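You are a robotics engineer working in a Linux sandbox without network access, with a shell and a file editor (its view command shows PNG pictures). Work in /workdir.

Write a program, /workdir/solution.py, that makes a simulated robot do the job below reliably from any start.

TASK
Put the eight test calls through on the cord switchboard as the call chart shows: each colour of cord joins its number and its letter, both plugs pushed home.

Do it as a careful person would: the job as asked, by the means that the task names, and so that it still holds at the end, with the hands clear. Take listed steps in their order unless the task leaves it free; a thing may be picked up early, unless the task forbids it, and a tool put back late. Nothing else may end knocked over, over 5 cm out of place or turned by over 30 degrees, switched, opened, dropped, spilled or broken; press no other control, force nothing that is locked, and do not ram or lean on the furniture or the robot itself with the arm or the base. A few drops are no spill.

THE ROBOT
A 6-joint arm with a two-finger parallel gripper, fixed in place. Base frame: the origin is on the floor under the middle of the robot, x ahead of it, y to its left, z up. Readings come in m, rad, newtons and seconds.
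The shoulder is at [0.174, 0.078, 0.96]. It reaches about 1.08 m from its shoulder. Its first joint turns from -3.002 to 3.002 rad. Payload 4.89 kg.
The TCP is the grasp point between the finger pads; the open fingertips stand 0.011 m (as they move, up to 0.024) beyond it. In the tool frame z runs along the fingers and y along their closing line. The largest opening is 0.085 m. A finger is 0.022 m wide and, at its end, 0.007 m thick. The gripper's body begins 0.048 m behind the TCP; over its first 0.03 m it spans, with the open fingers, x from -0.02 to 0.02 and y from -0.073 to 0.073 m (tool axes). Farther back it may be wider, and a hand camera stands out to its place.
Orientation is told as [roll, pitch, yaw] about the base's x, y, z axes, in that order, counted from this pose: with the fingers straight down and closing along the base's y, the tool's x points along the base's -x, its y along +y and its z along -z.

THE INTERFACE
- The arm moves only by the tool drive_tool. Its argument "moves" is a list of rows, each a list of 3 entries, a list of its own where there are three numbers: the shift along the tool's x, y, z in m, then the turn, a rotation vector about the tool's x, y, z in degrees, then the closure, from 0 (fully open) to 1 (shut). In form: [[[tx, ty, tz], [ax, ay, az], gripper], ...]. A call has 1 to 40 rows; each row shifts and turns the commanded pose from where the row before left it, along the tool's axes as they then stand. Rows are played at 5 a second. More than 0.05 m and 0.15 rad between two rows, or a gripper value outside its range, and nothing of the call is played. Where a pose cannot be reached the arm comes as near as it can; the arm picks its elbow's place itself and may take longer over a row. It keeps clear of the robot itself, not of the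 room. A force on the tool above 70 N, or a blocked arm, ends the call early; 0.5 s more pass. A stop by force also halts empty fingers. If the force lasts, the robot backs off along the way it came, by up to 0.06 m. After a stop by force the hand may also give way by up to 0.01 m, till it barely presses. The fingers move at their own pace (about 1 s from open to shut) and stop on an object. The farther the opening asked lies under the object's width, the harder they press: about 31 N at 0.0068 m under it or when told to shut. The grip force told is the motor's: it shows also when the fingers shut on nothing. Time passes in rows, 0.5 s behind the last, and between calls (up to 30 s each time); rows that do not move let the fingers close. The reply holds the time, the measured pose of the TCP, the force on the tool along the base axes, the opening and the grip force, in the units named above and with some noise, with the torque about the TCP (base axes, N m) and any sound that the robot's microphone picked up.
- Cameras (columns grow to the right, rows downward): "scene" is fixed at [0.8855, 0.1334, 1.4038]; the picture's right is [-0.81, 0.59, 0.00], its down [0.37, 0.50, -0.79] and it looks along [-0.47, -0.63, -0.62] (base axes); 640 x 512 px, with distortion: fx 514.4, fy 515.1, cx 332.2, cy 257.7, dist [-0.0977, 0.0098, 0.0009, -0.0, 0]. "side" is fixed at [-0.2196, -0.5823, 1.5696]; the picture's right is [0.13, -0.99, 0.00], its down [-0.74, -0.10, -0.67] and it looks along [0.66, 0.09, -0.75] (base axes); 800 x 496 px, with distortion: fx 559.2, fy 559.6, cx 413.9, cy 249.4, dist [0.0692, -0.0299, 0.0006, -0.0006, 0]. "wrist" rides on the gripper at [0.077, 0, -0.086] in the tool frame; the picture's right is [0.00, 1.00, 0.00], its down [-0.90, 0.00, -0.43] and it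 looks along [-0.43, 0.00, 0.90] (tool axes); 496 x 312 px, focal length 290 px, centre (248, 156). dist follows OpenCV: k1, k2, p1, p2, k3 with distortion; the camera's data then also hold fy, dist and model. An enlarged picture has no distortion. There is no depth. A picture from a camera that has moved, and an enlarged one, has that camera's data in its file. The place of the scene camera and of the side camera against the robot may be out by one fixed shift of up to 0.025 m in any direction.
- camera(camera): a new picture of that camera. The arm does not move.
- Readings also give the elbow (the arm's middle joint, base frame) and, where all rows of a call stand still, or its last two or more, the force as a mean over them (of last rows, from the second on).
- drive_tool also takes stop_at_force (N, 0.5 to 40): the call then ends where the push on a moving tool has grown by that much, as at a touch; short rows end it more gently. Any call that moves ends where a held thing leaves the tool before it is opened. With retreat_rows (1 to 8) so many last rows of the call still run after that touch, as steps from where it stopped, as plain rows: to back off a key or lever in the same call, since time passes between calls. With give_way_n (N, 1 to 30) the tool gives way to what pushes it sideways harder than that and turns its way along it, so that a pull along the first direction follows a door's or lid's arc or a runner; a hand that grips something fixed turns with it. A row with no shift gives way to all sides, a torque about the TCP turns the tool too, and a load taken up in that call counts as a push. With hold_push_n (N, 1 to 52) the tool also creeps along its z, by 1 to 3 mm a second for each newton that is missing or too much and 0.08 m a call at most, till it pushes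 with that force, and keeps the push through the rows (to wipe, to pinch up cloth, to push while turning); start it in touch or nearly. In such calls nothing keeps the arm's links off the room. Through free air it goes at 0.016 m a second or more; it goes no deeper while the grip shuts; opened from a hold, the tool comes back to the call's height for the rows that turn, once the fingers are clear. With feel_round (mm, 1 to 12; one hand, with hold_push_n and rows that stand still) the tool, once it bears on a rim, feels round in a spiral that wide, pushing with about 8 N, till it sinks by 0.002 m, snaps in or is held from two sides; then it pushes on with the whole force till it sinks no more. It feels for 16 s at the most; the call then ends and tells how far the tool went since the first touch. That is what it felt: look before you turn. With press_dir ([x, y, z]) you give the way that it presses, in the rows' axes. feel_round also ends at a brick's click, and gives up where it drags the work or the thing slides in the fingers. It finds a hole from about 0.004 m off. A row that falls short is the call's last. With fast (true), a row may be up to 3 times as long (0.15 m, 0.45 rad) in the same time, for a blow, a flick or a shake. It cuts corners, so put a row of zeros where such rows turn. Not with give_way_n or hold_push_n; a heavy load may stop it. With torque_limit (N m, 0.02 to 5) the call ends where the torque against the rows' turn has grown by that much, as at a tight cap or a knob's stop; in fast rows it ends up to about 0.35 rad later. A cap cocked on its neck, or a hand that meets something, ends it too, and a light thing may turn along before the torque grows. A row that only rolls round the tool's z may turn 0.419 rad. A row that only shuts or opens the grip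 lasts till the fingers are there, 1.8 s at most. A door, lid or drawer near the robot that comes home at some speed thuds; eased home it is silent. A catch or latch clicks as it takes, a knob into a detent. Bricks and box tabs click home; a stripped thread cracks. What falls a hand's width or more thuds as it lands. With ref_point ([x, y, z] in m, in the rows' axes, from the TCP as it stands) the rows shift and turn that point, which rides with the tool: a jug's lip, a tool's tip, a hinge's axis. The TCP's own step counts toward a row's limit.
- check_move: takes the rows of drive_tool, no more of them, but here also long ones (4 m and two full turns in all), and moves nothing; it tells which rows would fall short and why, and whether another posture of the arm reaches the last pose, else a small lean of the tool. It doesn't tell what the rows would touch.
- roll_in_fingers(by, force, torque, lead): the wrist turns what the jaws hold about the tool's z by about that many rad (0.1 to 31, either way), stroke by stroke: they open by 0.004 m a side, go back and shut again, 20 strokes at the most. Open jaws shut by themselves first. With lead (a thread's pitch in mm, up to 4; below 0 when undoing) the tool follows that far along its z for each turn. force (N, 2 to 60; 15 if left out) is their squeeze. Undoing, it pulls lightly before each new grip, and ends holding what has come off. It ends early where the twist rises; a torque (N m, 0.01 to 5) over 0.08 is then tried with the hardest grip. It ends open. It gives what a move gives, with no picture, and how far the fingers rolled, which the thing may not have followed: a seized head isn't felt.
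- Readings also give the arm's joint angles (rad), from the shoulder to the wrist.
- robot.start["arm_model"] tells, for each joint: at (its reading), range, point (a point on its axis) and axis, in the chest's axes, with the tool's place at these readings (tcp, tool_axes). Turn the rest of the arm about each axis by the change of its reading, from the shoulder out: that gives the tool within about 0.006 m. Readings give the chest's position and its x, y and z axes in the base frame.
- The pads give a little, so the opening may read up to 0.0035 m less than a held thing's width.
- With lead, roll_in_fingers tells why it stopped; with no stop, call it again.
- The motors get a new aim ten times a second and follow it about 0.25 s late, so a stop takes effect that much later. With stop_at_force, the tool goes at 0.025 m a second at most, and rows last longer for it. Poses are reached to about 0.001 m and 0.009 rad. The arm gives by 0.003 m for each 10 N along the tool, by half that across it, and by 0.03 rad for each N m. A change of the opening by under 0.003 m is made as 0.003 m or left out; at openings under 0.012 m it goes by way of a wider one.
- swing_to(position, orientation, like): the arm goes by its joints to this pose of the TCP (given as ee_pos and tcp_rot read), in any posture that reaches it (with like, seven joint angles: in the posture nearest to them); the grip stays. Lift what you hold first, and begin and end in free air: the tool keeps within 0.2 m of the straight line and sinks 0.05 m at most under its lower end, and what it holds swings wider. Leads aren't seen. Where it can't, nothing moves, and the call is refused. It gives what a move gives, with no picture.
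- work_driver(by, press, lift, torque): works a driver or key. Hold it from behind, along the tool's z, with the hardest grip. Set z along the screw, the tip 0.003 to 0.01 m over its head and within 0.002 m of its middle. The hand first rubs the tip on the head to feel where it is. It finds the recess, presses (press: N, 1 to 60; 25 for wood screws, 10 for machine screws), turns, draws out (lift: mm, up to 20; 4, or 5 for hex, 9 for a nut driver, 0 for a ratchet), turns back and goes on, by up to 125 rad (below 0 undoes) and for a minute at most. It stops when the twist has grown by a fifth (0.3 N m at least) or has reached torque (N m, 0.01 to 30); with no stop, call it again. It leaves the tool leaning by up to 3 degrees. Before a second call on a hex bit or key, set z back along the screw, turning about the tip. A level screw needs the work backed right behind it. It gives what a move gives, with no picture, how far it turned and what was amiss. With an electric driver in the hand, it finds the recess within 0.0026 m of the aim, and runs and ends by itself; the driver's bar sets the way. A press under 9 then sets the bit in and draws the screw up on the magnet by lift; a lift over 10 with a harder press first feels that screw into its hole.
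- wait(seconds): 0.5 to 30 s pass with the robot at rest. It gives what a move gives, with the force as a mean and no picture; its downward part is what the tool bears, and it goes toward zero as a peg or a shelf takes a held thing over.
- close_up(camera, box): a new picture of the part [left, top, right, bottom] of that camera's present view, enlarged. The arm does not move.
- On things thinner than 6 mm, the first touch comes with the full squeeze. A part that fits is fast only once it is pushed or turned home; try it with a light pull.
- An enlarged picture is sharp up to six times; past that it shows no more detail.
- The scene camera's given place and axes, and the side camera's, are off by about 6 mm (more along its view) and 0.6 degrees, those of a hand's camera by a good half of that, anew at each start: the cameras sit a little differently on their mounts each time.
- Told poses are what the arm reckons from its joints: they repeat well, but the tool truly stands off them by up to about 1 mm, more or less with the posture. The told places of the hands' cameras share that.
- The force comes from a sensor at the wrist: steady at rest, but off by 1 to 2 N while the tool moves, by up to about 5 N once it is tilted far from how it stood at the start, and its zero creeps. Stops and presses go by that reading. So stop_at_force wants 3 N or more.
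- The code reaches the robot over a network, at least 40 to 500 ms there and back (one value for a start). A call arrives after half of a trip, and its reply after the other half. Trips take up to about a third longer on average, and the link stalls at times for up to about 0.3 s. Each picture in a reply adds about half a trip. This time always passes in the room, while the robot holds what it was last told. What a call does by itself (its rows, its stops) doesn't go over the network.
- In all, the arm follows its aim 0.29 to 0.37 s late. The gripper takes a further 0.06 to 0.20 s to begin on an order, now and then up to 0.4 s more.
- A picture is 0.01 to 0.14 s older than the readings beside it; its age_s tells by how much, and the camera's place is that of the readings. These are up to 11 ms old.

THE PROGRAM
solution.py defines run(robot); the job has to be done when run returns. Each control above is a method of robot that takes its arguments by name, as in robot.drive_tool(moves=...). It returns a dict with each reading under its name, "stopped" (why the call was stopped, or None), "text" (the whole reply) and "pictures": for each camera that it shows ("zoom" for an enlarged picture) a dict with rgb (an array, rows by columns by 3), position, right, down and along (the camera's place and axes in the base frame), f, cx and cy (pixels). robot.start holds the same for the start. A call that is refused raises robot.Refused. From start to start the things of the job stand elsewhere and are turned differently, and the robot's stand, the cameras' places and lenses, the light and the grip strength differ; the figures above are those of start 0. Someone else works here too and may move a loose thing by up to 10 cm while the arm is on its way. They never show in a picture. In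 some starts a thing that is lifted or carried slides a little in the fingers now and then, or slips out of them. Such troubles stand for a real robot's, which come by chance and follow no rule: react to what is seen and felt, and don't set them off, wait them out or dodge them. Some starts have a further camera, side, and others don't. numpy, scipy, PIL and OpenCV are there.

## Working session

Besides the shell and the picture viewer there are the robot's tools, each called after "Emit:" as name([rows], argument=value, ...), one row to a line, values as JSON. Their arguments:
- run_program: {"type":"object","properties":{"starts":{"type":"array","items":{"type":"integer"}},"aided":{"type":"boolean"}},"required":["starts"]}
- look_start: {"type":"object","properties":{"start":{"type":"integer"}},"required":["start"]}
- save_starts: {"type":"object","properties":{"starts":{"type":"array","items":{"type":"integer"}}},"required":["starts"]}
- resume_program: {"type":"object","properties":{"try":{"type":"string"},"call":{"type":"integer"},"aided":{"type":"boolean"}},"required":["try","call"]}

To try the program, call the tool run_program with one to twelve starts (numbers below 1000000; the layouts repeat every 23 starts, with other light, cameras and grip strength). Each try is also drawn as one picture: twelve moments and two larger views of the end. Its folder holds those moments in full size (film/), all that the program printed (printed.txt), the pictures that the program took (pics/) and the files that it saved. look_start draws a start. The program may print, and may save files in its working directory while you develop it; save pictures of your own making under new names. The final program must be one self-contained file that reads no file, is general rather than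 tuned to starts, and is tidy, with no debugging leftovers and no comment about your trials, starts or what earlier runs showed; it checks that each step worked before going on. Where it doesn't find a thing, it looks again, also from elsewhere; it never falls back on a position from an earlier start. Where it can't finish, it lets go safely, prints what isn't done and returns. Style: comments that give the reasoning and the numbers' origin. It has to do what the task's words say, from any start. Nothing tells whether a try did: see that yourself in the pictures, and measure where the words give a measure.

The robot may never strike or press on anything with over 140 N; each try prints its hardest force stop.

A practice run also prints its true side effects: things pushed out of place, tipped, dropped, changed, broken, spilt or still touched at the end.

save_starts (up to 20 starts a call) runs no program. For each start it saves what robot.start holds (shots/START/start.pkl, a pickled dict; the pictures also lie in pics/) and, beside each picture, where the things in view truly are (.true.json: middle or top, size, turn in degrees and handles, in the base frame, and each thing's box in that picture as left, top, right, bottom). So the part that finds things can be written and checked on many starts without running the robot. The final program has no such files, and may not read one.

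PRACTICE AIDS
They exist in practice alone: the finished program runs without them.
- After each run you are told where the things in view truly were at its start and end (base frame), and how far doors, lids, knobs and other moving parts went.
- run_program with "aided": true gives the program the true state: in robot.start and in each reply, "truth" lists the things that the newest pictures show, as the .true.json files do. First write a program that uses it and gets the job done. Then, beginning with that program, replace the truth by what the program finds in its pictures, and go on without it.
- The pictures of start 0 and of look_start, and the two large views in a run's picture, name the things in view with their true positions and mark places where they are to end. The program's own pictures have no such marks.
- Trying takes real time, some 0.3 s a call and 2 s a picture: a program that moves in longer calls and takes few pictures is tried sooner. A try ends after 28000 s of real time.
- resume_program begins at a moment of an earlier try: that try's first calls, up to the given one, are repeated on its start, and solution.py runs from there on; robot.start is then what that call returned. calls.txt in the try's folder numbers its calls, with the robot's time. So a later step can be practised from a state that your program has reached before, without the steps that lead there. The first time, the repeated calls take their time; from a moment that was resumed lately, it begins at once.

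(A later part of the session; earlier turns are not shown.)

```bash
cd /workdir/dev; cat src/f*.py src/g*.py
```

```text
# ---------------------------------------------------------------- room for the hand

PAD_CORNER = np.array([-0.011, 0.0, 0.024])   # in tool axes: the corner of the fingertips that is lowest when they lean
HELD = 2 * BARREL_R                           # the opening on a barrel
WIDE, NARROW = 0.030, 0.023                   # to take a plug: 8 mm to spare on each side, or 4 mm beside another plug
RELEASED = 0.024                              # to leave a seated plug without touching its neighbours


def box_points(low, high, step):
    """Points on the faces of a box."""
    lines = [np.linspace(a, b, int(np.ceil(abs(b - a) / step)) + 1) for a, b in zip(low, high)]
    points = np.stack(np.meshgrid(*lines), -1).reshape(-1, 3)
    return points[np.any(np.isclose(points, low) | np.isclose(points, high), axis=1)]


@lru_cache(maxsize=None)
def hand_points(opening):
    """Points on the fingers, body and camera of the hand, in tool axes, for openings up to about 0.04 m."""
    inner = opening / 2
    knuckle = 0.059 + 0.55 * inner
    finger = np.vstack([box_points((-0.011, inner, -0.014), (0.011, inner + 0.007, 0.0235), 0.0076),
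                        box_points((-0.0065, inner + 0.014, -0.014), (0.0065, inner + 0.014, 0.019), 0.007),
                        box_points((-0.014, inner + 0.012, -0.019), (0.014, inner + 0.033, -0.019), 0.014),
                        *[np.linspace((x, inner + 0.033, -0.019), (x, knuckle, -0.066), 6)
                          for x in (-0.014, 0, 0.014)]])
    angles = np.radians(np.arange(0, 360, 30))
    body = [(0.042 * np.cos(a), 0.042 * np.sin(a), z) for a in angles for z in np.arange(-0.1, -0.25, -0.025)]
    camera = [(x, y, z) for x, z in ((0.064, -0.092), (0.086, -0.083), (0.097, -0.107), (0.075, -0.116), (0.05, -0.1))
              for y in (-0.018, 0, 0.018)]
    return np.vstack([finger, finger * [1, -1, 1], body, camera,
                      box_points((-0.02, -0.045, -0.080), (0.02, 0.045, -0.048), 0.016),
                      box_points((-0.014, -knuckle, -0.080), (0.014, knuckle, -0.080), 0.016),
                      box_points((-0.053, -0.017, -0.122), (-0.032, 0.017, -0.084), 0.019)])


def box_distance(local, half):
    excess = np.abs(local) - half
    return np.linalg.norm(np.maximum(excess, 0), axis=-1) + np.minimum(excess.max(-1), 0)


def plug_distance(points, plug):
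    """From each point to a plug. Nothing gets under a plug from above, so points count as no lower than it."""
    points = np.maximum(points, [-np.inf, -np.inf, plug.middle[2]])
    back = np.clip((plug.tip - points) @ plug.axis, 0, PLUG_LENGTH)
    radius = np.where((back > PIN_LENGTH - 0.003) & (back < BARREL_END + 0.003), BARREL_R, PIN_R)
    return np.linalg.norm(points - plug.at(back), axis=-1) - radius


class Room:
    """What the hand has to keep clear of: table, board, chart and seated plugs."""

    def __init__(self, kinematics, board):
        self.kinematics, self.board = kinematics, board
        self.chart = None
        self.seated = {}      # jack: colour
        self.outline = None   # of the table

    def floor(self, point):
        """The height of what a plug at this place lies on."""
        return self.board.top if np.all(abs(self.board.local(point)[:2]) < BOARD_HALF) else self.board.table

    def distance(self, points):
        """From each point to the nearest thing that stands on the table."""
        half = np.append(BOARD_HALF, BOARD_HEIGHT)
        gap = box_distance(self.board.local(points) + BOARD_HEIGHT * UP, half)
        if self.chart:
            # The chart counts as solid behind its face, where its stand is, and 0.01 m larger all round.
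            chart, local = self.chart, points - self.chart.foot
            face = np.cross(chart.right, chart.up)
            gap = np.minimum(gap, np.max([local @ face, abs(local @ chart.right) - CHART_WIDTH / 2,
                                          local[..., 2] - CHART_HEIGHT * chart.up[2]], axis=0) - 0.01)
        if self.seated:
            local = points[..., None, :] - np.array([self.board.jack(jack) for jack in self.seated])
            above = local[..., 2] - (PLUG_LENGTH - PIN_LENGTH)
            aside = np.hypot(local[..., 0], local[..., 1]) - BARREL_R
            gap = np.minimum(gap, np.maximum(above, aside).min(-1))
        return gap

    def inland(self, point):
        """How far inside the table's outline a point lies."""
        return cv2.pointPolygonTest(self.outline, (float(point[0]), float(point[1])), True)

    def clearance(self, pose, opening):
        """The least gap between the robot and the room, or -1 where the arm cannot take the pose."""
        joints = self.kinematics.joints(pose)
        if joints is None:
            return -1
        hand = pose.position + hand_points(opening) @ pose.axes.T
        arm = np.vstack([joints[1:], (joints[0] + joints[1]) / 2])
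        links = np.minimum(self.distance(arm), arm[:, 2] - self.board.table).min() - 0.075   # a joint housing's radius
        # Only the fingers may come down to the table.
        low = np.min(hand[:, 2] + 0.01 * (hand_points(opening)[:, 2] > 0)) - self.board.table
        return min(self.distance(hand).min(), links, low)

    def way_clear(self, poses, opening, margin=0.004):
        return all(self.clearance(pose, opening) > margin
                   for first, last in zip(poses, poses[1:]) for pose in first.towards(last, 0.02, 0.1))

    def nudged(self, pose, good):
        """The nearest good pose on the same level, towards the robot, away from its mast or in between."""
        inward = heading(self.kinematics.foot - pose.position)
        for shift in np.arange(0, 0.4, 0.01):
            for side in (0, 0.8, 1.6, 2.4) if shift else (0,):
                other = pose.shifted(shift * level(inward - side))
                if good(other):
                    return other
        return pose

    def in_reach(self, pose):
        return self.nudged(pose, lambda other: self.kinematics.joints(other) is not None)

    def aloft(self, pose, height):
        """A clear pose over this one, with the fingers straight down, at this height or above."""
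        raised = Pose(np.append(pose.position[:2], max(pose.position[2], self.board.table + height)), pose.yaw, 0)
        return self.nudged(raised, lambda other: all(self.clearance(other.shifted(shift), WIDE) > 0.005
                                                     for shift in around(0, 0.012)))

    def climb(self, pose, height, opening):
        """A clear way from pose up to the given height, first straight up or back along the fingers, or None."""
        top = self.aloft(pose, height)
        for back, rise in ((0, 0.08), (0.08, 0), (0, 0.04), (0.04, 0), (0, 0)):
            if pose.position[2] + rise <= top.position[2] or not back + rise:
                way = [pose, pose.shifted(rise * UP - back * pose.axes[:, 2]), top]
                if self.way_clear(way, opening, 0.002):
                    return way
        return None


class Hold:
    """How a plug sits in the fingers: its grip point and axis in tool axes, and the hand's lean back over its cord."""

    def __init__(self, grip, axis, lean):
        self.grip, self.axis, self.lean = grip, axis, lean
        self.tip = grip + GRIP * axis


class Grasp:
    """A way to take a plug by its barrel, with the fingers leaning back over its cord by the given angle.

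    A plug that lies too close to another for that can still be moved by its thin sleeve."""

    def __init__(self, plug, lean, floor, skew=0.0, by_sleeve=False):
        self.plug, self.lean, self.skew, self.by_sleeve = plug, lean, skew, by_sleeve
        # The pads go as far back as they can, so that they stay above the other plugs in the board.
        if by_sleeve:
            back = BARREL_END + 0.004 + (0.022 * np.cos(lean) if lean >= 0 else 0.006 * np.tan(-lean))
        else:
            back = BARREL_END - 0.002 - 0.006 * np.tan(lean) if lean >= 0 else 0.044
        self.openings = (0.014, 0.009) if by_sleeve else (WIDE, NARROW) if abs(skew) < 0.2 else (WIDE,)
        self.widths = (0.002, 0.009) if by_sleeve else (HELD - 0.001, HELD + 0.001)
        centre = plug.at(back)
        # A negative lean turns the hand round, so that the camera stays on its upper side.
        tilt = lean - plug.dip
        self.yaw, self.tilt = plug.yaw + skew + np.pi * (lean < 0), -tilt if lean < 0 else tilt
        axes = hand_axes(self.yaw, self.tilt)
        # Their corner reaches nearly across the barrel, but stays 1.3 mm over the floor: poses are good to 1 mm.
        over = np.cos(plug.dip) * UP + np.sin(plug.dip) * level(plug.yaw + skew)
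        lowest = min(0, (axes @ (PAD_CORNER * [-2, 0, 0]))[2])
        depth = min(0.0062, (centre[2] + lowest - floor - 0.0013) / max(over[2], 0.1))
        self.position = centre - depth * over - axes @ PAD_CORNER
        # The closing pads turn a skew plug into line with them.
        axis = pin_direction(plug.yaw + skew, plug.dip)
        self.hold = Hold(axes.T @ (centre + (back - GRIP) * axis - self.position), axes.T @ axis, lean)


def table_outline(views, board):
    """The convex outline of what has the colour of the table beside the board."""
    grid = plane_grid(board.centre - BOARD_HEIGHT * UP, board.axes[:, 0], board.axes[:, 1], (0.7, 0.5), 0.005)
    local = board.local(grid)[..., :2]
    beside = box_distance(abs(local + [0, 0.1]) - [0.38, 0], (0.15, 0.15)) < 0   # the chart never stands there
    seen = [(view.sample(pixels, tones(view))[..., 1:], view.inside(pixels, 2))
            for view in views for pixels in [view.pixels(grid)]]
    table = np.median(np.concatenate([hue[inside & beside] for hue, inside in seen]), axis=0)
    # Light and shade change the table's hue by up to 0.05, and the floor's is 0.25 away.
    like = np.any([inside & (np.linalg.norm((hue - table) * [1, 0.6], axis=-1) < 0.12) for hue, inside in seen], axis=0)
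    like = cv2.morphologyEx(np.uint8(like), cv2.MORPH_OPEN, np.ones((3, 3))) | (box_distance(local, BOARD_HALF) < 0.03)
    _, parts = cv2.connectedComponents(cv2.morphologyEx(np.uint8(like), cv2.MORPH_CLOSE, np.ones((5, 5))))
    return cv2.convexHull(np.float32(grid[parts == parts[tuple(np.array(parts.shape) // 2)]][:, :2]))


# ---------------------------------------------------------------- looking round

USUAL_TOP = 0.80   # a board on a table of the usual 0.74 m; only the first, rough search relies on it
CRUISE = 0.32      # over the table; the chart's upper edge is at 0.26
# Six patches round the board, in its axes; one enlarged picture shows each at 1 mm a pixel.
TILES = [(-0.32, 0.105), (-0.32, -0.125), (0, -0.13), (0.32, -0.125), (0.32, 0.105), (0, 0.14)]
TILE_HALF = np.array([0.225, 0.14])


class Lookout:
    """Takes the wrist camera round the table, and keeps what it has seen."""

    def __init__(self, robot):
        self.arm = Arm(robot)
        self.room = None
        self.calls = {}          # colour: (number, letter)
        self.loose = []          # the plugs that lie about
        self.free = set()        # the colours whose cord has no other across it
        self.blind_surveys = 0   # how many in a row have had to search everywhere
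        self.strips = None       # how the board's labels look
        self.chart_face = None   # how the chart looked in the last overview

    @property
    def board(self):
        return self.room.board

    @property
    def front(self):
        """The heading from the numbers to the letters, which is towards the robot."""
        return self.board.yaw + np.pi / 2

    def on_table(self, x, y, height=BARREL_R):
        return self.board.centre + self.board.axes @ [x, y, height - BOARD_HEIGHT]

    def rectangle(self, centre, half):
        return centre + np.array([(x * half[0], y * half[1], 0) for x in (-1, 1) for y in (-1, 1)]) @ self.board.axes.T

    def open_jacks(self, colour):
        return [jack for jack in self.calls[colour] if jack not in self.room.seated]

    def follow(self, *poses, step=0.04, **options):
        """Go through these poses on straight lines, which give way where the arm's reach ends."""
        way = [self.arm.pose]
        for pose in poses:
            way += way[-1].towards(pose, step, 0.12)
        return self.arm.move(*map(self.room.in_reach, way[1:]), **options)

    def way_up(self, height, start=None):
        """Poses from where the hand is up to this height. From a spot that is too tight it rises straight first."""
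        start = start or self.arm.pose
        return (self.room.climb(start, height, np.clip(self.arm.opening, HELD, WIDE))
                or [start, start.shifted(0.04 * UP), self.room.aloft(start, height)])

    def travel(self, goal, height=CRUISE):
        """Go up, across at the given height and down to goal."""
        here, opening = self.arm.pose, np.clip(self.arm.opening, HELD, WIDE)
        down = self.room.climb(goal, height, opening)
        if down is None:
            raise Setback("no clear way to a pose")
        way = [*self.way_up(height), *down[::-1]]
        lowest = min(here.position[2], goal.position[2]) - self.board.table
        if lowest > height - 0.08 and self.room.way_clear([here, goal], opening):
            way = [here, goal]
        if not self.follow(*way[1:]):
            raise Setback("the arm was stopped on its way")

    def view_from(self, point, distance, sight, swings=range(-90, 91, 15)):
        """Go where the wrist camera sees point as nearly along sight as the arm's reach allows."""
        options = []
        for swing in np.radians(swings):
            for tilt in np.radians(np.arange(-48, 50, 6)):
                miss = np.arccos(np.clip(hand_axes(self.front + swing, tilt - SIGHT_LEAN)[:, 2] @ unit(sight), -1, 1))
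                options.append((miss + 0.1 * abs(swing), self.front + swing, tilt))
        for _, yaw, tilt in sorted(options):
            pose = self.arm.looking_at(point, distance, yaw, tilt)
            if self.room.clearance(pose, WIDE) > 0.02 and self.room.climb(pose, CRUISE, WIDE):
                return self.travel(pose)
        raise Setback("no place to look from")

    def overview(self):
        """A picture of the whole board, with the foot of the chart between the fingers."""
        self.arm.opening = FULL_OPENING
        self.travel(self.room.in_reach(self.arm.looking_at(self.board.centre, 0.36, self.front, 0)))
        return self.arm.look()

    def sight_board(self):
        """Find the board roughly in any camera's picture, swinging the arm aside if it does not show."""
        arm, foot = self.arm, self.arm.kinematics.foot
        for swing in (0, 0.5, -0.8):
            if swing:
                here = arm.pose
                position = foot + turn(swing * UP) @ (here.position - foot)
                arm.move(arm.pose_at([*position[:2], USUAL_TOP + CRUISE], here.yaw + swing, 0))
            # A square of 1.8 m takes in all that the arm can work on, ahead and to its side.
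            found = [find_board(arm.look(camera), USUAL_TOP, foot + [0.25, -0.3, 0], 0.9)
                     for camera in arm.robot.start["pictures"]]
            rings, board = max(found, key=lambda pair: pair[0])
            self.log("sight", [round(f[0], 1) for f in found])
            if rings > 9:   # of 16; the arm may hide some
                self.room = Room(arm.kinematics, board)
                return
        raise Setback("the switchboard is nowhere in sight")

    def measure_board(self):
        """Fit the board's pose and the camera's mounting to the rings as seen from six sides."""
        arm = self.arm
        views = [self.overview()]
        rings, board = find_board(views[0], self.board.top, self.board.centre, 0.3)
        if rings < 11:
            raise Setback("the switchboard is not where it seemed to be")
        self.room.board = board
        # The chart is placed roughly first, so that the low views keep clear of it.
        self.travel(arm.looking_at(self.on_table(0, -0.33, 0.18), 0.5, self.front, np.radians(-40)))
        self.room.chart = find_chart(arm.look(), self.board)[1]
        for shift, distance, yaw, tilt in ((0.07, 0.25, 70, 35), (0.11, 0.22, 0, 12), (0, 0.2, 0, -30),
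                                           (-0.11, 0.22, 0, 12), (-0.07, 0.25, -70, 35)):
            point = self.board.centre + shift * self.board.axes[:, 0]
            for further in (1, 1.3):
                pose = arm.looking_at(point, further * distance, self.front + np.radians(yaw), np.radians(tilt))
                if self.room.clearance(pose, WIDE) > 0.03 and self.room.climb(pose, 0.15, WIDE):
                    self.travel(pose, 0.15)
                    views.append(arm.look())
                    break
        for search in (0.012, 0.003):
            rings = [see_rings(view.remount(arm.mount), self.board, search) for view in views]
            self.room.board, mount, error = fit_board(rings, self.board)
            arm.mount = mount if error < 0.0006 else arm.mount
        self.log("board", self.board.pose.round(4).tolist(), arm.mount * 1000, "err %.2f" % (error * 1000), [len(r[1]) for r in rings])
        # A good fit leaves 0.2 mm, and the jacks forgive 2.5 mm.
        if error > 0.0006 or sum(len(index) >= 6 for _, index, _ in rings) < 3:
            raise Setback("the rings do not fit one board")

    def face_chart(self, distance):
        """Place the chart by a picture from its front, and return that picture."""
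        for _ in range(2):
            chart = self.room.chart
            self.view_from(chart.at(np.array([0, 0.17])), distance, np.cross(chart.up, chart.right))
            view = self.arm.zoom(chart.at(np.array([[-0.23, -0.02], [0.23, -0.02], [-0.23, 0.28], [0.23, 0.28]])))
            score, self.room.chart = find_chart(view, self.board)
            self.log("chart %.2f" % score)
            if score > 0.4:   # most of the bars are in place
                return view
            self.room.chart = find_chart(self.arm.look(), self.board)[1]
        return view

    def read_calls(self):
        """Read the chart, from another distance if that does not give eight colours with clear characters."""
        for distance in (0.5, 0.42, 0.58):
            self.view_from(self.board.centre, distance - 0.08, -UP, [0])
            labels = [self.arm.zoom(self.rectangle(self.on_table(x, 0, BOARD_HEIGHT), (0.09, 0.075)))
                      for x in (-0.08, 0.08)]
            calls, weakest = read_chart(self.face_chart(distance), self.room.chart, self.board, labels)
            self.log("weakest %.2f" % weakest, " ".join(k[:3] + v[0] + v[1] for k, v in calls.items()))
            if len(calls) == 8 and weakest > 0.7:
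                self.calls = calls
                return
        raise Setback("the chart could not be read")

    def check_furniture(self):
        """Board and chart stand loose. See whether they have moved since the last look, and follow them."""
        view = self.overview()
        if self.strips is None:
            self.strips = label_strips(view, self.board)
        board, match = follow_board(view, self.board, self.strips)
        shift = np.linalg.norm(board.jacks - self.board.jacks, axis=1).max()
        # The middle of the picture's lowest quarter shows the chart and little else.
        width, height = view.size
        face = cv2.GaussianBlur(view.rgb.mean(-1), (0, 0), 3)[3 * height // 4:, 3 * width // 8:5 * width // 8]
        same = 1 if self.chart_face is None else np.corrcoef(face.ravel(), self.chart_face.ravel())[0, 1]
        self.log("furniture %.2f %.1f chart %.2f" % (match, shift * 1000, same))
        self.chart_face = face
        if match > 0.6 and shift > 0.001:   # less than a pixel is noise, and the rings gave the better place
            self.room.board = board
        if same < 0.6:
            self.face_chart(0.5)

    def plugs_in(self, view, centre, half):
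        """The plugs on the level of centre that a picture shows, without look-alikes on the board or the chart."""
        def in_the_open(plug):
            ray = plug.middle + np.outer(np.arange(0, 0.3, 0.01), unit(view.position - plug.middle))
            return self.room.distance(ray).min() > 0 and abs(centre[2] - self.room.floor(plug.middle)) < 0.03
        return [plug for plug in spot_plugs(view, centre, half) if plug.score > 0.3 and in_the_open(plug)]

    def note(self, plugs):
        """Keep the first of these plugs, as many of each colour as are not seated."""
        self.loose = [plug for colour in self.calls
                      for plug in [p for p in plugs if p.colour == colour][:len(self.open_jacks(colour))]]

    def survey(self):
        """Look for the loose plugs: where they were last seen, then if need be all over the table and on the board."""
        cords = [self.board.local(plug.at(np.array([0.05, 0.15, 0.25])))[:, :2] for plug in self.loose]
        likely = {int(np.argmin(np.max(abs(spot - TILES) / TILE_HALF, axis=1))) for cord in cords for spot in cord}
        tiles = [self.on_table(*tile) for tile in TILES]
        batches = [[tiles[k] for k in sorted(likely)], [tile for k, tile in enumerate(tiles) if k not in likely],
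                   [self.board.centre + BARREL_R * UP, self.on_table(0.55, 0), self.on_table(-0.55, 0)]]
        # After a survey that missed a plug the next one looks aslant, past whatever hid it.
        sight = (0, 0.45, -0.45)[self.blind_surveys % 3] * self.board.axes[:, 1] - UP
        views, wide, plugs = [], [], []
        self.arm.opening = FULL_OPENING
        for batch, doubt in zip(batches, (0.42, 0.35, 0)):
            for centre in batch:
                with suppress(Setback):   # one patch beyond the arm's reach must not end the search
                    self.view_from(centre, 0.46, sight, [0])
                    views.append(self.arm.zoom(self.rectangle(centre, TILE_HALF)))
                    plugs += self.plugs_in(views[-1], centre, 0.27)
                    if self.room.outline is None:
                        wide.append(self.arm.look())
            self.note(distinct(plugs))
            # Look-alikes score up to about 0.4, so a weak find does not end the search.
            if len(self.loose) + len(self.room.seated) == len(JACKS) and all(plug.score > doubt for plug in self.loose):
                break
        self.blind_surveys = self.blind_surveys + 1 if batch is batches[-1] else 0
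        if wide:
            self.room.outline = table_outline(wide, self.board)
        self.free = uncovered(views, self.loose, self.board) if self.loose else set()
        self.log("survey", " ".join("%s%.2f" % (p.colour[:3], p.score) for p in self.loose), "covered", {p.colour for p in self.loose} - self.free)

    def locate(self, colour, near, half=0.1):
        """The plugs of this colour near a place, measured from two directions."""
        near = np.append(near[:2], self.room.floor(near) + BARREL_R)
        toward = unit((near - self.arm.kinematics.foot) * [1, 1, 0])
        outward = unit((near - self.board.centre) * [1, 1, 0])
        views = []
        for sight in (0.7 * toward - 0.3 * outward - UP, -UP):
            self.view_from(near, 0.40, sight)
            views.append(self.arm.zoom(around(near, half)))
        side, top = views
        found = self.plugs_in(top, near, 1.7 * half)
        for index, plug in enumerate(found):
            if plug.colour == colour:
                raised = raise_plug(plug, top, side)
                self.log("  raise", "%.2f %.2f" % (plug.quality, raised.quality), "z %.1f dip %.1f" % ((raised.middle[2] - near[2]) * 1000, np.degrees(raised.dip)))
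                if raised.quality > 0.7 * plug.quality:
                    found[index] = rested(raised, near[2] - BARREL_R)
        unseen = [plug for plug in self.loose
                  if plug.colour != colour and not top.inside(top.pixels(plug.at(np.array([0, PLUG_LENGTH]))), 5).all()]
        self.note(distinct(found + unseen))
        return [plug for plug in self.loose if plug.colour == colour]

    def not_shown_home(self, jacks):
        """Those of these jacks whose plug is not seen to be home from any of five sides; cords hide some views."""
        doubtful = set(jacks)
        self.arm.opening = FULL_OPENING
        for sight in ((0.3, -1, -1), (-0.3, -1, -1), (0, -0.7, -1), (0.8, -0.8, -1), (-0.8, -0.8, -1)):
            for half in (JACKS[:4] + JACKS[8:12], JACKS[4:8] + JACKS[12:]):
                holes = {jack: self.board.jack(jack) for jack in half if jack in doubtful}
                if holes:
                    self.view_from(np.mean(list(holes.values()), axis=0), 0.3, self.board.axes @ sight, [0, 15, -15])
                    view = self.arm.zoom([around(hole + 0.005 * UP, 0.025) for hole in holes.values()])
                    doubtful -= {jack for jack, hole in holes.items() if shows_home(view, hole, self.room.seated[jack])}
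                    if doubtful & set(half): self.log("  unseen", sight, sorted(doubtful & set(half)))  # dev
        self.log("doubtful", sorted(doubtful), "of", len(jacks))
        return sorted(doubtful)
```

```bash
cd /workdir/dev; cat src/h*.py
```

```text
# ---------------------------------------------------------------- planning

# What the hand does not lean at the table, it has to lean the other way at the jack, to make up a right angle.
LEANS = np.radians((14, 20, 28, 35, 45, 50, 55, 60))
BEST_LEAN = np.radians(48)                                      # halfway: as much room at the table as at the jack
MOVING_LEANS = np.radians((20, -20, 35, -35, 8, -8, 50, -50))   # good enough to move a plug on the table
# A cord whose first plug is seated leaves the other's tip about this far from that jack, at least and at most.
NEAR_REACH, FAR_REACH = 0.20, 0.25


class Planner(Lookout):
    """Chooses grasps, the hand's heading at a jack, and places to lay plugs down."""

    def __init__(self, robot):
        super().__init__(robot)
        self.failures = Counter()   # for each colour, the steps since the last that seated a plug
        self.random = np.random.default_rng(0)

    def grasp_pose(self, grasp):
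        return self.arm.pose_at(grasp.position, grasp.yaw, grasp.tilt)

    @staticmethod
    def before(pose):
        """Where the hand waits over a grasp, clear of the plug and with all of it in view."""
        return pose.shifted(0.025 * UP - 0.015 * pose.axes[:, 2])

    def upright(self, hold, tip, yaw):
        """The pose that has the held plug upright, with its tip at this place."""
        tilt = hold.lean - np.pi / 2
        return self.arm.pose_at(tip - hand_axes(yaw, tilt) @ hold.tip, yaw, tilt)

    @staticmethod
    def usual_hold(lean):
        return Grasp(Plug([0, 0, BARREL_R, 0, 0]), lean, 0).hold

    def fits_at(self, hold, jack, yaw):
        """Whether the hand can come down to the jack, push the plug home, let go and back off."""
        home = self.upright(hold, self.board.jack(jack) - PIN_LENGTH * UP, yaw)
        # While the plug slides in the fingers, the hand goes on for up to 0.01 m.
        return (self.room.kinematics.joints(home.shifted(-0.01 * UP)) is not None
                and all(self.room.clearance(home.shifted(-back * home.axes[:, 2]), RELEASED) > 0.003
                        for back in (0, 0.03, 0.06))
                and self.room.climb(home.shifted(0.05 * UP), CRUISE, HELD) is not None)

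    def seat_yaw(self, hold, jack):
        """The heading for the hand at a jack that is nearest to the board's front, or None."""
        yaws = self.front + np.radians((0, 15, -15, 30, -30, 45, -45, 60, -60, 80, -80))
        return next((yaw for yaw in yaws if self.fits_at(hold, jack, yaw)), None)

    def lean_costs(self, jack):
        """The leans with which a plug can now go into this jack, each with how awkward that is."""
        yaws = {lean: self.seat_yaw(self.usual_hold(lean), jack) for lean in LEANS}
        return {lean: 6 * abs(lean - BEST_LEAN) + 3 * abs(yaw - self.front)
                for lean, yaw in yaws.items() if yaw is not None}

    def workable(self, grasp, opening):
        """Whether the hand gets to this grasp without touching the room or another plug."""
        pose = self.grasp_pose(grasp)
        if self.room.clearance(pose, opening) < 0.003:
            return False
        hand = pose.position + hand_points(opening) @ pose.axes.T
        others = [other for other in self.loose
                  if other is not grasp.plug and np.linalg.norm(other.middle - grasp.plug.middle) < 0.15]
        return (all(plug_distance(hand, other).min() > 0.001 for other in others)
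                and self.room.way_clear([self.before(pose), pose], opening, 0.002)
                and self.room.climb(self.before(pose), CRUISE, opening) is not None)

    def grasps(self, plugs, lean_costs, skews, by_sleeve=False):
        """Workable (grasp, opening), the best first. Failures shuffle the order, so that none is repeated for ever."""
        shuffle = 1.5 * self.failures[plugs[0].colour]

        def cost(option):
            # Five degrees of skew weigh as much as the narrow opening, or as a lean that is ten degrees off the best.
            lean, skew, rank, narrow = option
            return lean_costs[lean] + abs(skew) / 5 + 0.3 * rank + narrow + shuffle * self.random.random(), option

        for lean, skew, rank, narrow in sorted(product(lean_costs, skews, range(len(plugs)), (0, 1)), key=cost):
            floor = self.room.floor(plugs[rank].middle)
            grasp = Grasp(plugs[rank], lean, floor + 0.002 * (floor > self.board.table), np.radians(skew), by_sleeve)
            if narrow < len(grasp.openings) and self.workable(grasp, grasp.openings[narrow]):
                yield grasp, grasp.openings[narrow]

    def direct_grasp(self, plugs, jack):
        """A (grasp, opening) from which one of the plugs can go straight into the jack, or None."""
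        return next((choice for choice in self.grasps(plugs, self.lean_costs(jack), (0, 8, -8, 15, -15))
                     if self.seat_yaw(choice[0].hold, jack) is not None), None)

    def any_grasp(self, plugs):
        """A (grasp, opening) that is good enough to move one of the plugs, or None."""
        leans = {lean: 4 * abs(abs(lean) - MOVING_LEANS[0]) for lean in MOVING_LEANS}
        return next(chain(self.grasps(plugs, leans, (0, 12, -12, 25, -25)),
                          self.grasps(plugs, leans, (0, 12, -12, 25, -25), by_sleeve=True),
                          self.grasps(plugs, leans, (35, -35))), None)

    @staticmethod
    def elbow_room(plug, others):
        """The least gap between a lying plug and other loose plugs with the first stretch of their cords."""
        line = plug.at(np.linspace(0, 0.09, 7))
        cords = [other.at(np.linspace(0, 0.24, 17)) for other in others]
        return min([np.linalg.norm(line[:, None] - cord, axis=-1).min() for cord in cords], default=1)

    def handiness(self, plug, costs):
        """From 0 to 1: how surely a plug laid here, which may roll and turn a little, can be taken with these leans.

        It counts 0.3 where it would have to be moved first, and next to nothing where the hand cannot get at it."""
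        leans = sorted([(1 - 0.05 * cost, lean) for lean, cost in costs.items()]
                       + [(0.3, lean) for lean in MOVING_LEANS], reverse=True)

        def worth(other):
            for value, lean in leans:
                if self.room.clearance(self.grasp_pose(Grasp(other, lean, self.board.table)), WIDE) > 0.003:
                    return value
            return 0.01

        astray = [Plug(plug.pose + [*(0.02 * level(plug.yaw + way * np.pi / 2)), turned, 0])
                  for way, turned in enumerate((0, 0.15, 0, -0.15))]
        return np.prod([worth(other) for other in astray]) ** 0.25

    def landing(self, colour, first, second):
        """(merit, plug): where a cord's far plug is best laid down, if the jack first is served before second."""
        self.room.seated[first] = colour
        costs = self.lean_costs(second)
        options, others = [], [plug for plug in self.loose if plug.colour != colour]
        for yaw in self.board.yaw + np.radians(np.arange(0, 360, 5)):
            places = [self.board.jack(first) - (BOARD_HEIGHT - BARREL_R) * UP + (reach - BARREL_MIDDLE) * level(yaw)
                      for reach in (NEAR_REACH, FAR_REACH)]
            near, far = (Plug([*place, yaw, 0], colour) for place in places)
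            # The dangling plug swings by a few cm, and nothing could be done about one that left the table.
            merit = (np.clip(self.room.inland(far.tip) / 0.12, 0, 1)
                     * np.clip(self.room.distance(np.array(places)).min() / 0.07, 0, 1)
                     * min(0.5 + min(self.elbow_room(plug, others) for plug in (near, far)) / 0.08, 1))
            if merit > 0:
                merit *= np.sqrt(self.handiness(near, costs) * self.handiness(far, costs))
            # After failures, chance has a say, so that a bad choice is not repeated for ever.
            merit *= self.random.uniform(0.9 ** self.failures[colour], 1)
            options.append((merit + 0.05 * min(self.room.inland(far.tip), 0.2), far))
        del self.room.seated[first]
        return max(options, key=lambda option: option[0])

    def parking(self, grasp, jack):
        """(hand's pose, plug): where to lay down a plug that is held this way, so that it can be taken to the jack."""
        plug, costs = grasp.plug, self.lean_costs(jack)
        others = [other for other in self.loose if other is not plug]
        tethers = [self.board.jack(name) for name in self.calls[plug.colour] if name in self.room.seated]
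        options = []
        for x, y in product(np.arange(-0.46, 0.47, 0.02), np.arange(-0.2, 0.13, 0.02)):
            place = self.on_table(x, y)
            shift = place - plug.middle
            if np.linalg.norm(shift) > 0.025 and self.room.inland(place) > 0.07 and self.room.distance(place) > 0.035:
                # Costs count as metres of way. Pushed backwards, a cord would curl up round its plug.
                cost = np.linalg.norm(shift) + 0.5 * max(0, -shift @ plug.axis)
                cost += 0.02 * self.failures[plug.colour] * self.random.random()
                options += [(cost + 0.07 * abs(swing), *place, plug.yaw + swing) for swing in 0.35 * np.arange(-4, 5)]
        best, best_pose = np.inf, None
        for cost, *place in sorted(options):
            if cost > best:
                break
            moved = Plug([*place, 0])
            cords = [(moved.at(PLUG_LENGTH) - hole) * [1, 1, 0] for hole in tethers]
            taut = any(np.linalg.norm(cord) > FAR_REACH - 0.04 for cord in cords)
            if taut or self.room.distance(moved.at(np.array([0, 0.09]))).min() < 0.025:
                continue
            # A seated cord is springy and would turn the plug back into line with itself.
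            cost += sum(0.1 * abs(wrap(heading(cord) - moved.yaw)) for cord in cords)
            cost += 5 * max(0, 0.045 - self.elbow_room(moved, others))
            pose = self.grasp_pose(Grasp(moved, grasp.lean, self.board.table, 0, grasp.by_sleeve))
            if cost < best and self.room.clearance(pose, WIDE) > 0.004:
                cost += 0.5 * (1 - self.handiness(moved, costs))
                if cost < best:
                    best, best_pose, laid = cost, pose, moved
        if best_pose is None:
            raise Setback("no free place on the table")
        return best_pose, Plug(laid.pose, plug.colour)

    def urgency(self, colour):
        """Sorts the cords: begun ones first, then those that lie on top and those on their jack's side of the board.

        Among these the jack nearest the middle comes first, as its far plug has the least room."""
        place = self.board.local(self.board.jack(self.calls[colour][0]))[0]
        sides = [self.board.local(plug.middle)[0] for plug in self.loose if plug.colour == colour]
        return (self.failures[colour] // TURN, len(self.open_jacks(colour)), not sides, colour not in self.free,
                place * sum(sides) < 0, abs(place))
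```

```bash
cd /workdir/dev; cat src/i*.py
```

```text
# ---------------------------------------------------------------- handling

HANG = 0.34        # with one plug's tip this high, the other just dangles clear of the table
LOOP = 0.23        # no loop of a seated cord reaches further from its jacks
SNAG = 13          # N; a cord's own pull is under 1 N, but the reading drifts by up to 7 N as the hand turns
PULL = 24          # N; a plug comes out at 15 to 18 N, and the board itself begins to lift at about 30 N
TURN = 4           # after so many failures with one cord the others get their turn
PATIENCE = 24      # and after so many it is given up
PROUD = 0.0009     # a touch reads within 0.8 mm of zero on a plug that is home, and 1.3 mm or more on a squashed cord
NO_PLUG = -0.007   # fingers that sink this far have met no barrel
# Where to try for the jack, ahead and aside in mm, and with what force. Its mouth takes a pin from 2.5 mm off,
# though it may need over 7 N to guide it in; the plug begins to slide in the pads at 17 N.
TAPS = ((0, 0, 7), (0, 0, 13), (-3, 0, 13), (3, 0, 13), (0, 3, 13), (0, -3, 13), (-6, 0, 13), (6, 0, 13))


class Job(Planner):
    """Makes the moves and checks each."""

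    def __init__(self, robot):
        super().__init__(robot)
        self.undo = None        # how to get rid of the plug in the fingers, should its step fail
        self.proud = {}         # jack: how far its plug stands out
        # A refused call, or a fit that breaks down on a bad picture, fails its step like any other setback.
        self.setbacks = (Setback, robot.Refused, ValueError, cv2.error)

    def among_cords(self):
        """Whether the loop of a seated cord could have caught on the hand."""
        return any(np.linalg.norm(self.board.jack(jack) - self.arm.position) < LOOP for jack in self.room.seated)

    def carry(self, *poses, hanging_free=False):
        """Move the held plug; by feel, if its cord could catch on a seated one and drag the board."""
        width, by_feel = self.arm.width, self.room.seated and not hanging_free
        if not self.follow(*poses, step=0.02, **({"stop_at_force": SNAG} if by_feel else {})):
            raise Setback("the plug left the fingers or its cord was caught")
        if self.arm.width < width - 0.002:
            raise Setback("the plug slid out of the pads")

    def lift(self, height):
        self.carry(*self.way_up(height)[1:])

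    def withdraw(self, back=0.0):
        """Draw the empty hand back along its fingers, so that a cord slips out from between them, and up, by feel.

        A loop that has caught on a finger drops off when the hand follows its pull with the fingers down."""
        arm = self.arm
        for _ in range(6):
            if not self.among_cords():
                return
            force, behind = arm.force, self.room.in_reach(arm.pose.shifted(-back * arm.pose.axes[:, 2]))
            if self.follow(*self.way_up(LOOP + BOARD_HEIGHT, behind), stop_at_force=SNAG):
                return
            back, pull = 0, heading(arm.force - force) + self.random.normal(0, 0.3)
            self.log("SNAG", self.board.local(arm.position), self.board.axes.T @ (arm.force - force))
            self.film(arm.position, 0.12)
            slack = Pose(arm.position + 0.08 * level(pull), arm.pose.yaw + self.random.normal(0, 0.4), 0)
            self.follow(self.room.aloft(slack, 0.16), stop_at_force=SNAG)

    def pick(self, grasp, opening):
        """Take hold of a plug after a last look at it, and tell how it then sits in the fingers."""
        arm, plug = self.arm, grasp.plug
        arm.opening = max(opening, NARROW)
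        self.travel(self.before(self.grasp_pose(grasp)))
        arm.settle(arm.pose)
        seen = fit_plug([arm.zoom(plug.at(np.array([-0.015, 0.085])))], plug, on_a_level(0.0025, 0.05))
        self.log("pregrasp", (seen.middle - plug.middle) * 1000, "%.1f q %.2f" % (np.degrees(seen.yaw - plug.yaw), seen.quality))
        if seen.quality < 0.35:
            raise Setback("the plug is no longer where it was")
        if opening < NARROW:
            arm.grip(opening)
        # A grip that is too wide by a cord's thickness has caught one that lies under the plug: try above it.
        for raised in (0, 0.0032):
            grasp = Grasp(seen, grasp.lean, self.room.floor(seen.middle) + raised, grasp.skew, grasp.by_sleeve)
            pose = self.grasp_pose(grasp)
            arm.move(pose.shifted(0.016 * UP), step=0.02)
            arm.move(pose, step=0.004, stop_at_force=8)
            if arm.position[2] > pose.position[2] + 0.003:
                self.log("  high", (arm.position - pose.position) * 1000)
                arm.move(self.before(pose))
                raise Setback("the fingers came down on something")
            width = arm.grip(0)
            self.log("grip", width, arm.reading["gripper_force"])
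            if grasp.widths[0] < width < grasp.widths[1]:
                self.undo = lambda: self.lay_down(pose)
                return grasp.hold
            arm.grip(opening)
            arm.move(self.before(pose))
            if not 0 < width - grasp.widths[1] < 0.005:
                break
        raise Setback("the fingers did not close on the plug alone")

    def lay_down(self, pose, near=0.1):
        """Take the held plug to where the hand has this pose, and open. Unless that is near, it is lifted first."""
        arm, start = self.arm, np.append(self.arm.position[:2], pose.position[2])
        if np.linalg.norm(start - pose.position) > near:
            height = 0.15 if self.room.distance(np.linspace(start, pose.position, 10)).min() < 0.03 else 0.06
            self.lift(height)
            self.carry(self.room.aloft(pose, height))
        arm.move(self.before(pose), pose.shifted(0.001 * UP), step=0.005, stop_at_force=SNAG)
        arm.grip(NARROW)
        self.undo = None
        arm.move(self.before(arm.pose), step=0.02)
        self.withdraw()

    def let_go(self):
        """Put away what is still in the fingers, and open them."""
        if self.undo and self.arm.width > 0.002:
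            with suppress(*self.setbacks):
                self.undo()
        self.undo = None
        self.arm.grip(WIDE)
        self.withdraw()

    def gauge(self, planned, hold, jack, yaw):
        """The hold as a picture now shows it, and that picture. A plug may have slid or nodded on the way."""
        arm = self.arm
        tail, tip = arm.position + (hold.grip + np.outer([-0.017, GRIP + 0.015], hold.axis)) @ arm.axes.T
        view = arm.zoom(np.vstack([tail, around(tip, 0.012)]))
        surest = 0.65   # with under two thirds of its edges in place, a fit is no better than the last
        for guess, looseness in ((hold, 1), (planned, 1), (planned, 2)):
            share, grip, axis = see_held(view, arm.position + arm.axes @ guess.grip, arm.axes @ guess.axis,
                                         arm.axes[:, 1], looseness)
            self.shares.append(round(share, 2))  # dev
            if share - 0.05 * (looseness - 1) > surest:
                surest, hold = share, Hold((grip - arm.position) @ arm.axes, axis @ arm.axes, hold.lean)
            if surest > 0.75:
                break
        # The hand makes up for a nod of over 3 degrees if it has the room.
        nodded = Hold(hold.grip, hold.axis, np.arctan2(hold.axis[2], hold.axis[0]))
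        self.log_gauge(planned, hold, jack)  # dev
        return nodded if abs(nodded.lean - hold.lean) > 0.05 and self.fits_at(nodded, jack, yaw) else hold, view

    def shake_off(self, mouth):
        """Circle the pin just over the jack's mouth, so that no other cord is pinched under the barrel.

        A springy loop that the barrel has carried down slips off it, and a lying one is pushed away.
        At 0.018 m from the jack the barrel still leaves a cord's thickness to its neighbours."""
        centre = mouth.shifted(0.003 * UP)
        start, way = self.random.uniform(0, 2 * np.pi), []
        for turns in np.linspace(0, 2, 32):
            offset = 0.018 * min(turns, 1) * level(start + 2 * np.pi * turns)
            poses = (centre.shifted(part * offset) for part in (1, 0.7, 0.4))
            way.append(next((pose for pose in poses if self.room.clearance(pose, HELD) > 0.002), centre))
        if not self.arm.move(*way, centre, step=0.01, stop_at_force=7):
            self.log("  SHAKE stopped", self.board.axes.T @ (self.arm.position - centre.position) * 1000, self.arm.force)
            self.arm.settle(centre.shifted(0.003 * UP))

    def enter(self, planned, jack, yaw):
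        """Get the pin into the jack; return the pose at which its tip is level with the board."""
        arm, hole = self.arm, self.board.jack(jack)
        # The first look is in free air, for lower down other cords may hide the plug.
        hold, _ = self.gauge(planned, planned, jack, yaw)
        for ahead, aside, force in TAPS:
            arm.settle(self.upright(hold, hole + 0.015 * UP, yaw))
            if arm.width < HELD - 0.003:
                raise Setback("the plug slid out of the pads")
            hold, view = self.gauge(planned, hold, jack, yaw)
            # The ring in the same picture takes out the errors that both share; a grazing view of it is useless.
            ring = ring_centre(view, hole, 0.005) if unit(view.position - hole)[2] > 0.35 else None
            if ring is not None:
                hole = view.on_level(ring, self.board.top)[0]
            mouth = self.upright(hold, hole + 0.001 * (ahead * level(yaw) + aside * level(yaw + np.pi / 2)), yaw)
            # Once the tip is in, bringing the fingers over the hole straightens a slanting plug.
            lined = mouth.shifted(GRIP * (mouth.axes @ hold.axis) * [1, 1, 0])
            # This comes last, for a loop would slip back under the barrel if that rose again.
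            if self.room.seated:
                self.shake_off(mouth)
            arm.move(mouth.shifted(0.003 * UP), mouth.shifted(-0.004 * UP), lined.shifted(-0.012 * UP),
                     step=0.0025, stop_at_force=force)
            sunk = mouth.position[2] - arm.position[2]
            self.log("enter" if sunk > 0.006 else "MISS", round(sunk * 1000, 1), "ring", None if ring is None else (self.board.axes.T @ (hole - self.board.jack(jack)) * 1000)[:2])
            if sunk > 0.006:
                return lined
            arm.move(arm.pose.shifted(0.01 * UP), step=0.01)
        arm.move(arm.pose.shifted(0.06 * UP))
        raise Setback("the pin does not find the jack")

    def seat(self, hold, colour, jack, yaw):
        """Push the held plug, which is over its jack, home; let go of it and check it."""
        arm = self.arm
        mouth = self.enter(hold, jack, yaw)
        clicks = arm.clicks
        # The pads slide down the barrel at about 20 N, so the push aims well beyond home.
        arm.move(mouth.shifted(-(PIN_LENGTH + 0.016) * UP), step=0.005, stop_at_force=35)
        self.log("push", round((mouth.position[2] - arm.position[2]) * 1000, 1), round(arm.force[2]), arm.reading.get("heard"), "lean %.0f" % np.degrees(hold.lean))
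        arm.move(mouth.shifted((arm.position[2] - mouth.position[2]) * UP))
        arm.grip(RELEASED)
        self.undo = None
        self.room.seated[jack] = colour
        self.press_home(jack, latched=arm.clicks > clicks)
        if jack not in self.room.seated:
            raise Setback("the plug did not stay in its jack")

    def press_home(self, jack, latched=False, looks_proud=False):
        """Feel with the open hand, which is at this jack, whether its plug is home, stands proud or is not there.

        The fingertips go on the barrel's rear, round the cord, and press hard if it has not clicked or feels at all
        high. A click alone is no proof, for a plug also latches with another cord squashed under its barrel."""
        arm, here = self.arm, self.arm.pose
        rear = self.board.jack(jack) + (BARREL_END - PIN_LENGTH) * UP
        home = Pose(rear - here.axes @ (PAD_CORNER * [-1, 1, 1]), here.yaw, here.tilt)

        def push(force):
            arm.settle(home.shifted(0.016 * UP))
            arm.grip(0.0085)
            # The arm gives by 1 mm for each 2 N, so it has to aim that much deeper.
            arm.move(home.shifted(-(0.008 + force / 2000) * UP), step=0.003, stop_at_force=force)
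            height = arm.position[2] - home.position[2]
            self.log("PRESS" if force > 20 else "  touch", jack, self.board.axes.T @ (arm.position - home.position) * 1000, arm.reading.get("heard"), arm.width)
            arm.move(home.shifted(height * UP))
            arm.grip(RELEASED)
            return height

        first = high = push(5)
        for allowed in (PROUD / 2, PROUD, PROUD):
            if high < NO_PLUG or (latched and high < allowed):
                break
            pressed, high, latched = push(40), push(5), True
        self.withdraw(0.09)
        self.proud.pop(jack, None)
        if high < NO_PLUG:
            del self.room.seated[jack]
        # A plug that has risen again since it was pressed would do so once more.
        elif looks_proud and first >= PROUD:
            self.proud[jack] = high
        # A cord on the barrel's rear feels like one under it, but gives way fully to the hard press. A look decides.
        elif high >= PROUD and (pressed > PROUD / 3 or self.not_shown_home([jack])):
            self.proud[jack] = high

    def return_to(self, jack):
        """Bring the open hand to the plug that stands in this jack, and tell how it would grasp it there."""
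        leans = self.lean_costs(jack) or {BEST_LEAN: 0}
        lean = min(leans, key=leans.get)
        middle = self.board.jack(jack) + (self.proud.get(jack, 0) + BARREL_MIDDLE - PIN_LENGTH) * UP
        yaw = self.seat_yaw(self.usual_hold(lean), jack) or self.front
        grasp = Grasp(Plug([*middle, yaw, np.pi / 2], self.room.seated[jack]), lean, self.board.top)
        pose = self.grasp_pose(grasp).shifted(0.02 * UP)
        self.arm.opening = RELEASED
        self.travel(self.room.in_reach(pose.shifted(-0.06 * pose.axes[:, 2])), 0.25)
        self.arm.move(pose, step=0.02)
        return grasp

    def reseat(self, jack):
        """Draw a plug out and seat it anew. That frees a pinched cord, and gives a loose far plug a new place."""
        arm, grasp = self.arm, self.return_to(jack)
        colour, pose = grasp.plug.colour, self.grasp_pose(grasp)

        def put_back():
            self.carry(pose.shifted(min(0.11, arm.position[2] - pose.position[2]) * UP))
            self.seat(grasp.hold, colour, jack, grasp.yaw)

        arm.move(pose, step=0.005, stop_at_force=8)
        if abs(arm.grip(0) - HELD) < 0.001 and arm.move(pose.shifted(0.06 * UP), step=0.005, stop_at_force=PULL):
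            others, self.undo = self.open_jacks(colour), put_back
            del self.room.seated[jack]
            self.proud.pop(jack, None)
            if others:
                self.plug_in(grasp, grasp.hold, jack, self.landing(colour, jack, *others)[1])
            else:
                put_back()
        else:
            self.log("  reseat", arm.width, arm.force, (arm.position - pose.position) * 1000)
            arm.move(pose, step=0.005, stop_at_force=8)
            arm.grip(RELEASED)
            self.press_home(jack)

    def trail(self, grasp, hold, jack, yaw, landing):
        """Take a cord's first plug to its jack by such a way that the other, which dangles, is laid down at landing."""
        def over(point, height):
            return self.upright(hold, np.append(point[:2], self.board.table + height), yaw)

        # The cord leaves the upright plug on the side away from the hand and hangs down 0.03 m from it.
        source, start, hole = grasp.plug.at(0.08), landing.tip + 0.03 * level(yaw), self.board.jack(jack)
        self.lift(LOOP + BOARD_HEIGHT)
        self.carry(over(source, HANG))
        # Where the dangling plug passes the board, it has to clear that and the loops on it.
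        passes = self.room.distance(np.linspace(np.append(source[:2], start[2]), start, 20)).min() < 0.04
        detour = [over(source, HANG + 0.17), over(start, HANG + 0.17)] if passes else []
        self.carry(*detour, over(start, HANG), hanging_free=True)
        self.arm.rest(1.5)   # for the swinging to die down
        # Sinking while moving off lays the far plug down with its tail to the jack. The lower, the less it is dragged.
        height = 0.14 if self.room.seated else 0.10
        self.carry(over(start, 0.28), over(0.75 * start + 0.25 * hole, 0.19), over(0.3 * start + 0.7 * hole, height),
                   over(hole, height))

    def plug_in(self, grasp, hold, jack, landing):
        """Bring the held plug to its jack and seat it. A landing is given if its cord's other plug is loose."""
        colour, yaw = grasp.plug.colour, self.seat_yaw(hold, jack) or self.seat_yaw(grasp.hold, jack) or self.front
        if landing:
            self.trail(grasp, hold, jack, yaw, landing)
            self.loose = [plug for plug in self.loose if plug.colour != colour] + [landing]
            # On the way back to where it lay, the plug would now drag the other one over the board.
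            beside = Grasp(Plug(landing.pose, colour), grasp.lean, self.board.table)
            self.undo = lambda: self.lay_down(self.parking(beside, jack)[0])
        else:
            self.lift(0.22)
            self.carry(self.upright(hold, self.board.jack(jack) + 0.13 * UP, yaw))
        self.seat(hold, colour, jack, yaw)
        self.note(self.loose)

    def fetch(self, grasp, opening, jack):
        """Lay a plug that cannot be taken straight to its jack where it can be."""
        pose, laid = self.parking(grasp, jack)
        self.log("fetch to", self.board.local(laid.tip)[:2], round(np.degrees(wrap(laid.yaw - self.board.yaw))))
        self.pick(grasp, opening)
        self.lay_down(pose, near=0)
        self.loose = [plug for plug in self.loose if plug is not grasp.plug] + [laid]

    def step(self, colour):
        """Bring this colour's call one step further; tell whether one more plug was seated."""
        seated = [jack for jack in self.calls[colour] if jack in self.room.seated]
        proud = [jack for jack in seated if jack in self.proud]
        # A cord whose second plug has failed for two turns is begun afresh.
        if proud or (seated and (self.failures[colour] + 1) % (2 * TURN) == 0):
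            self.reseat((proud or seated)[0])
            return False
        known = [plug.middle for plug in self.loose if plug.colour == colour]
        known.sort(key=lambda spot: self.board.local(spot)[1])
        if known and np.linalg.norm(known[0] - known[-1]) > 0.1:   # too far apart for one close picture
            known = [known[self.failures[colour] % 2]]
        plugs = self.locate(colour, np.mean(known, axis=0)) if known else []
        self.log("located", colour, [(self.board.local(p.tip)[:2].round(3).tolist(), round(np.degrees(wrap(p.yaw - self.board.yaw))), round(np.degrees(p.dip))) for p in plugs])
        if not plugs:
            self.survey()
            raise Setback(f"no loose {colour} plug in sight")
        plugs.sort(key=lambda plug: self.board.local(plug.middle)[1])
        jacks = self.open_jacks(colour)
        plans = [(1, None, jacks[0])]
        if len(jacks) == 2:
            # Either jack may be served first. The letters' row is the easier for the second plug, hence the bonus.
            plans = [(merit * bonus, landing, first) for first, second, bonus in ((*jacks, 1.08), (*jacks[::-1], 1))
                     for merit, landing in [self.landing(colour, first, second)]]
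            plans.sort(key=lambda plan: -plan[0])
            self.log("plans", [(p[2], round(p[0], 2), self.board.local(p[1].tip)[:2].round(2).tolist()) for p in plans])
        for merit, landing, jack in plans:
            direct = self.direct_grasp(plugs, jack) if merit >= 0.75 * plans[0][0] else None
            if direct:
                self.log("direct", jack, np.degrees([direct[0].lean, direct[0].skew]), direct[1])
                self.plug_in(direct[0], self.pick(*direct), jack, landing)
                return True
        other = self.any_grasp(plugs[::-1])
        if other:
            self.log("fetch", np.degrees([other[0].lean, other[0].skew]), other[1], "SLEEVE" * other[0].by_sleeve)
            self.fetch(*other, plans[0][2])
        elif seated:
            self.log("REHANG", colour)
            self.reseat(seated[0])
        else:
            raise Setback(f"no way to take hold of a {colour} plug")
        return False

    def undone(self):
        return [colour for colour, jacks in self.calls.items() if self.open_jacks(colour) or self.proud.keys() & jacks]

    def connect(self):
        """Work until every call is through or given up, and the inspection finds nothing more to do."""
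        colour, inspected = None, False
        for _ in range(2 * len(JACKS) + len(self.calls) * PATIENCE):
            pending = [name for name in self.undone() if self.failures[name] < PATIENCE]
            if inspected and not pending:
                return
            seated = inspected = False
            try:
                self.check_furniture()
                if not pending:
                    for jack in self.not_shown_home(self.room.seated.keys() - self.proud.keys()):
                        self.return_to(jack)
                        self.press_home(jack, latched=True, looks_proud=True)
                    inspected = True
                    continue
                if colour not in pending:
                    self.survey()
                    colour = min(pending, key=self.urgency)
                seated = self.step(colour)
            except self.setbacks as setback:
                self.log("SETBACK", colour, setback)
                print(f"Looking again: {setback}.")
                self.film(self.board.centre, 0.45)
                self.let_go()
            self.failures[colour] = 0 if seated else self.failures[colour] + 1
            if not seated and self.failures[colour] % TURN == 0:
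                colour = None

    def prepare(self):
        """Find board and chart and read the calls; tell whether that worked in one of three goes."""
        for _ in range(3):
            try:
                self.sight_board()
                self.measure_board()
                self.read_calls()
                return True
            except self.setbacks as setback:
                print(f"Looking again: {setback}.")
        return False


def run(robot):
    job = Job(robot)
    if not job.prepare():
        print("Not done: no call is put through, as the switchboard or its chart could not be made out.")
        return
    job.connect()
    job.let_go()
    with suppress(*job.setbacks):
        job.travel(job.room.aloft(job.arm.pose, CRUISE))
    undone = [f"{colour} {'-'.join(job.calls[colour])}" for colour in job.undone()]
    print(f"Not done: {', '.join(undone)}." if undone else "All eight calls are put through.")
```

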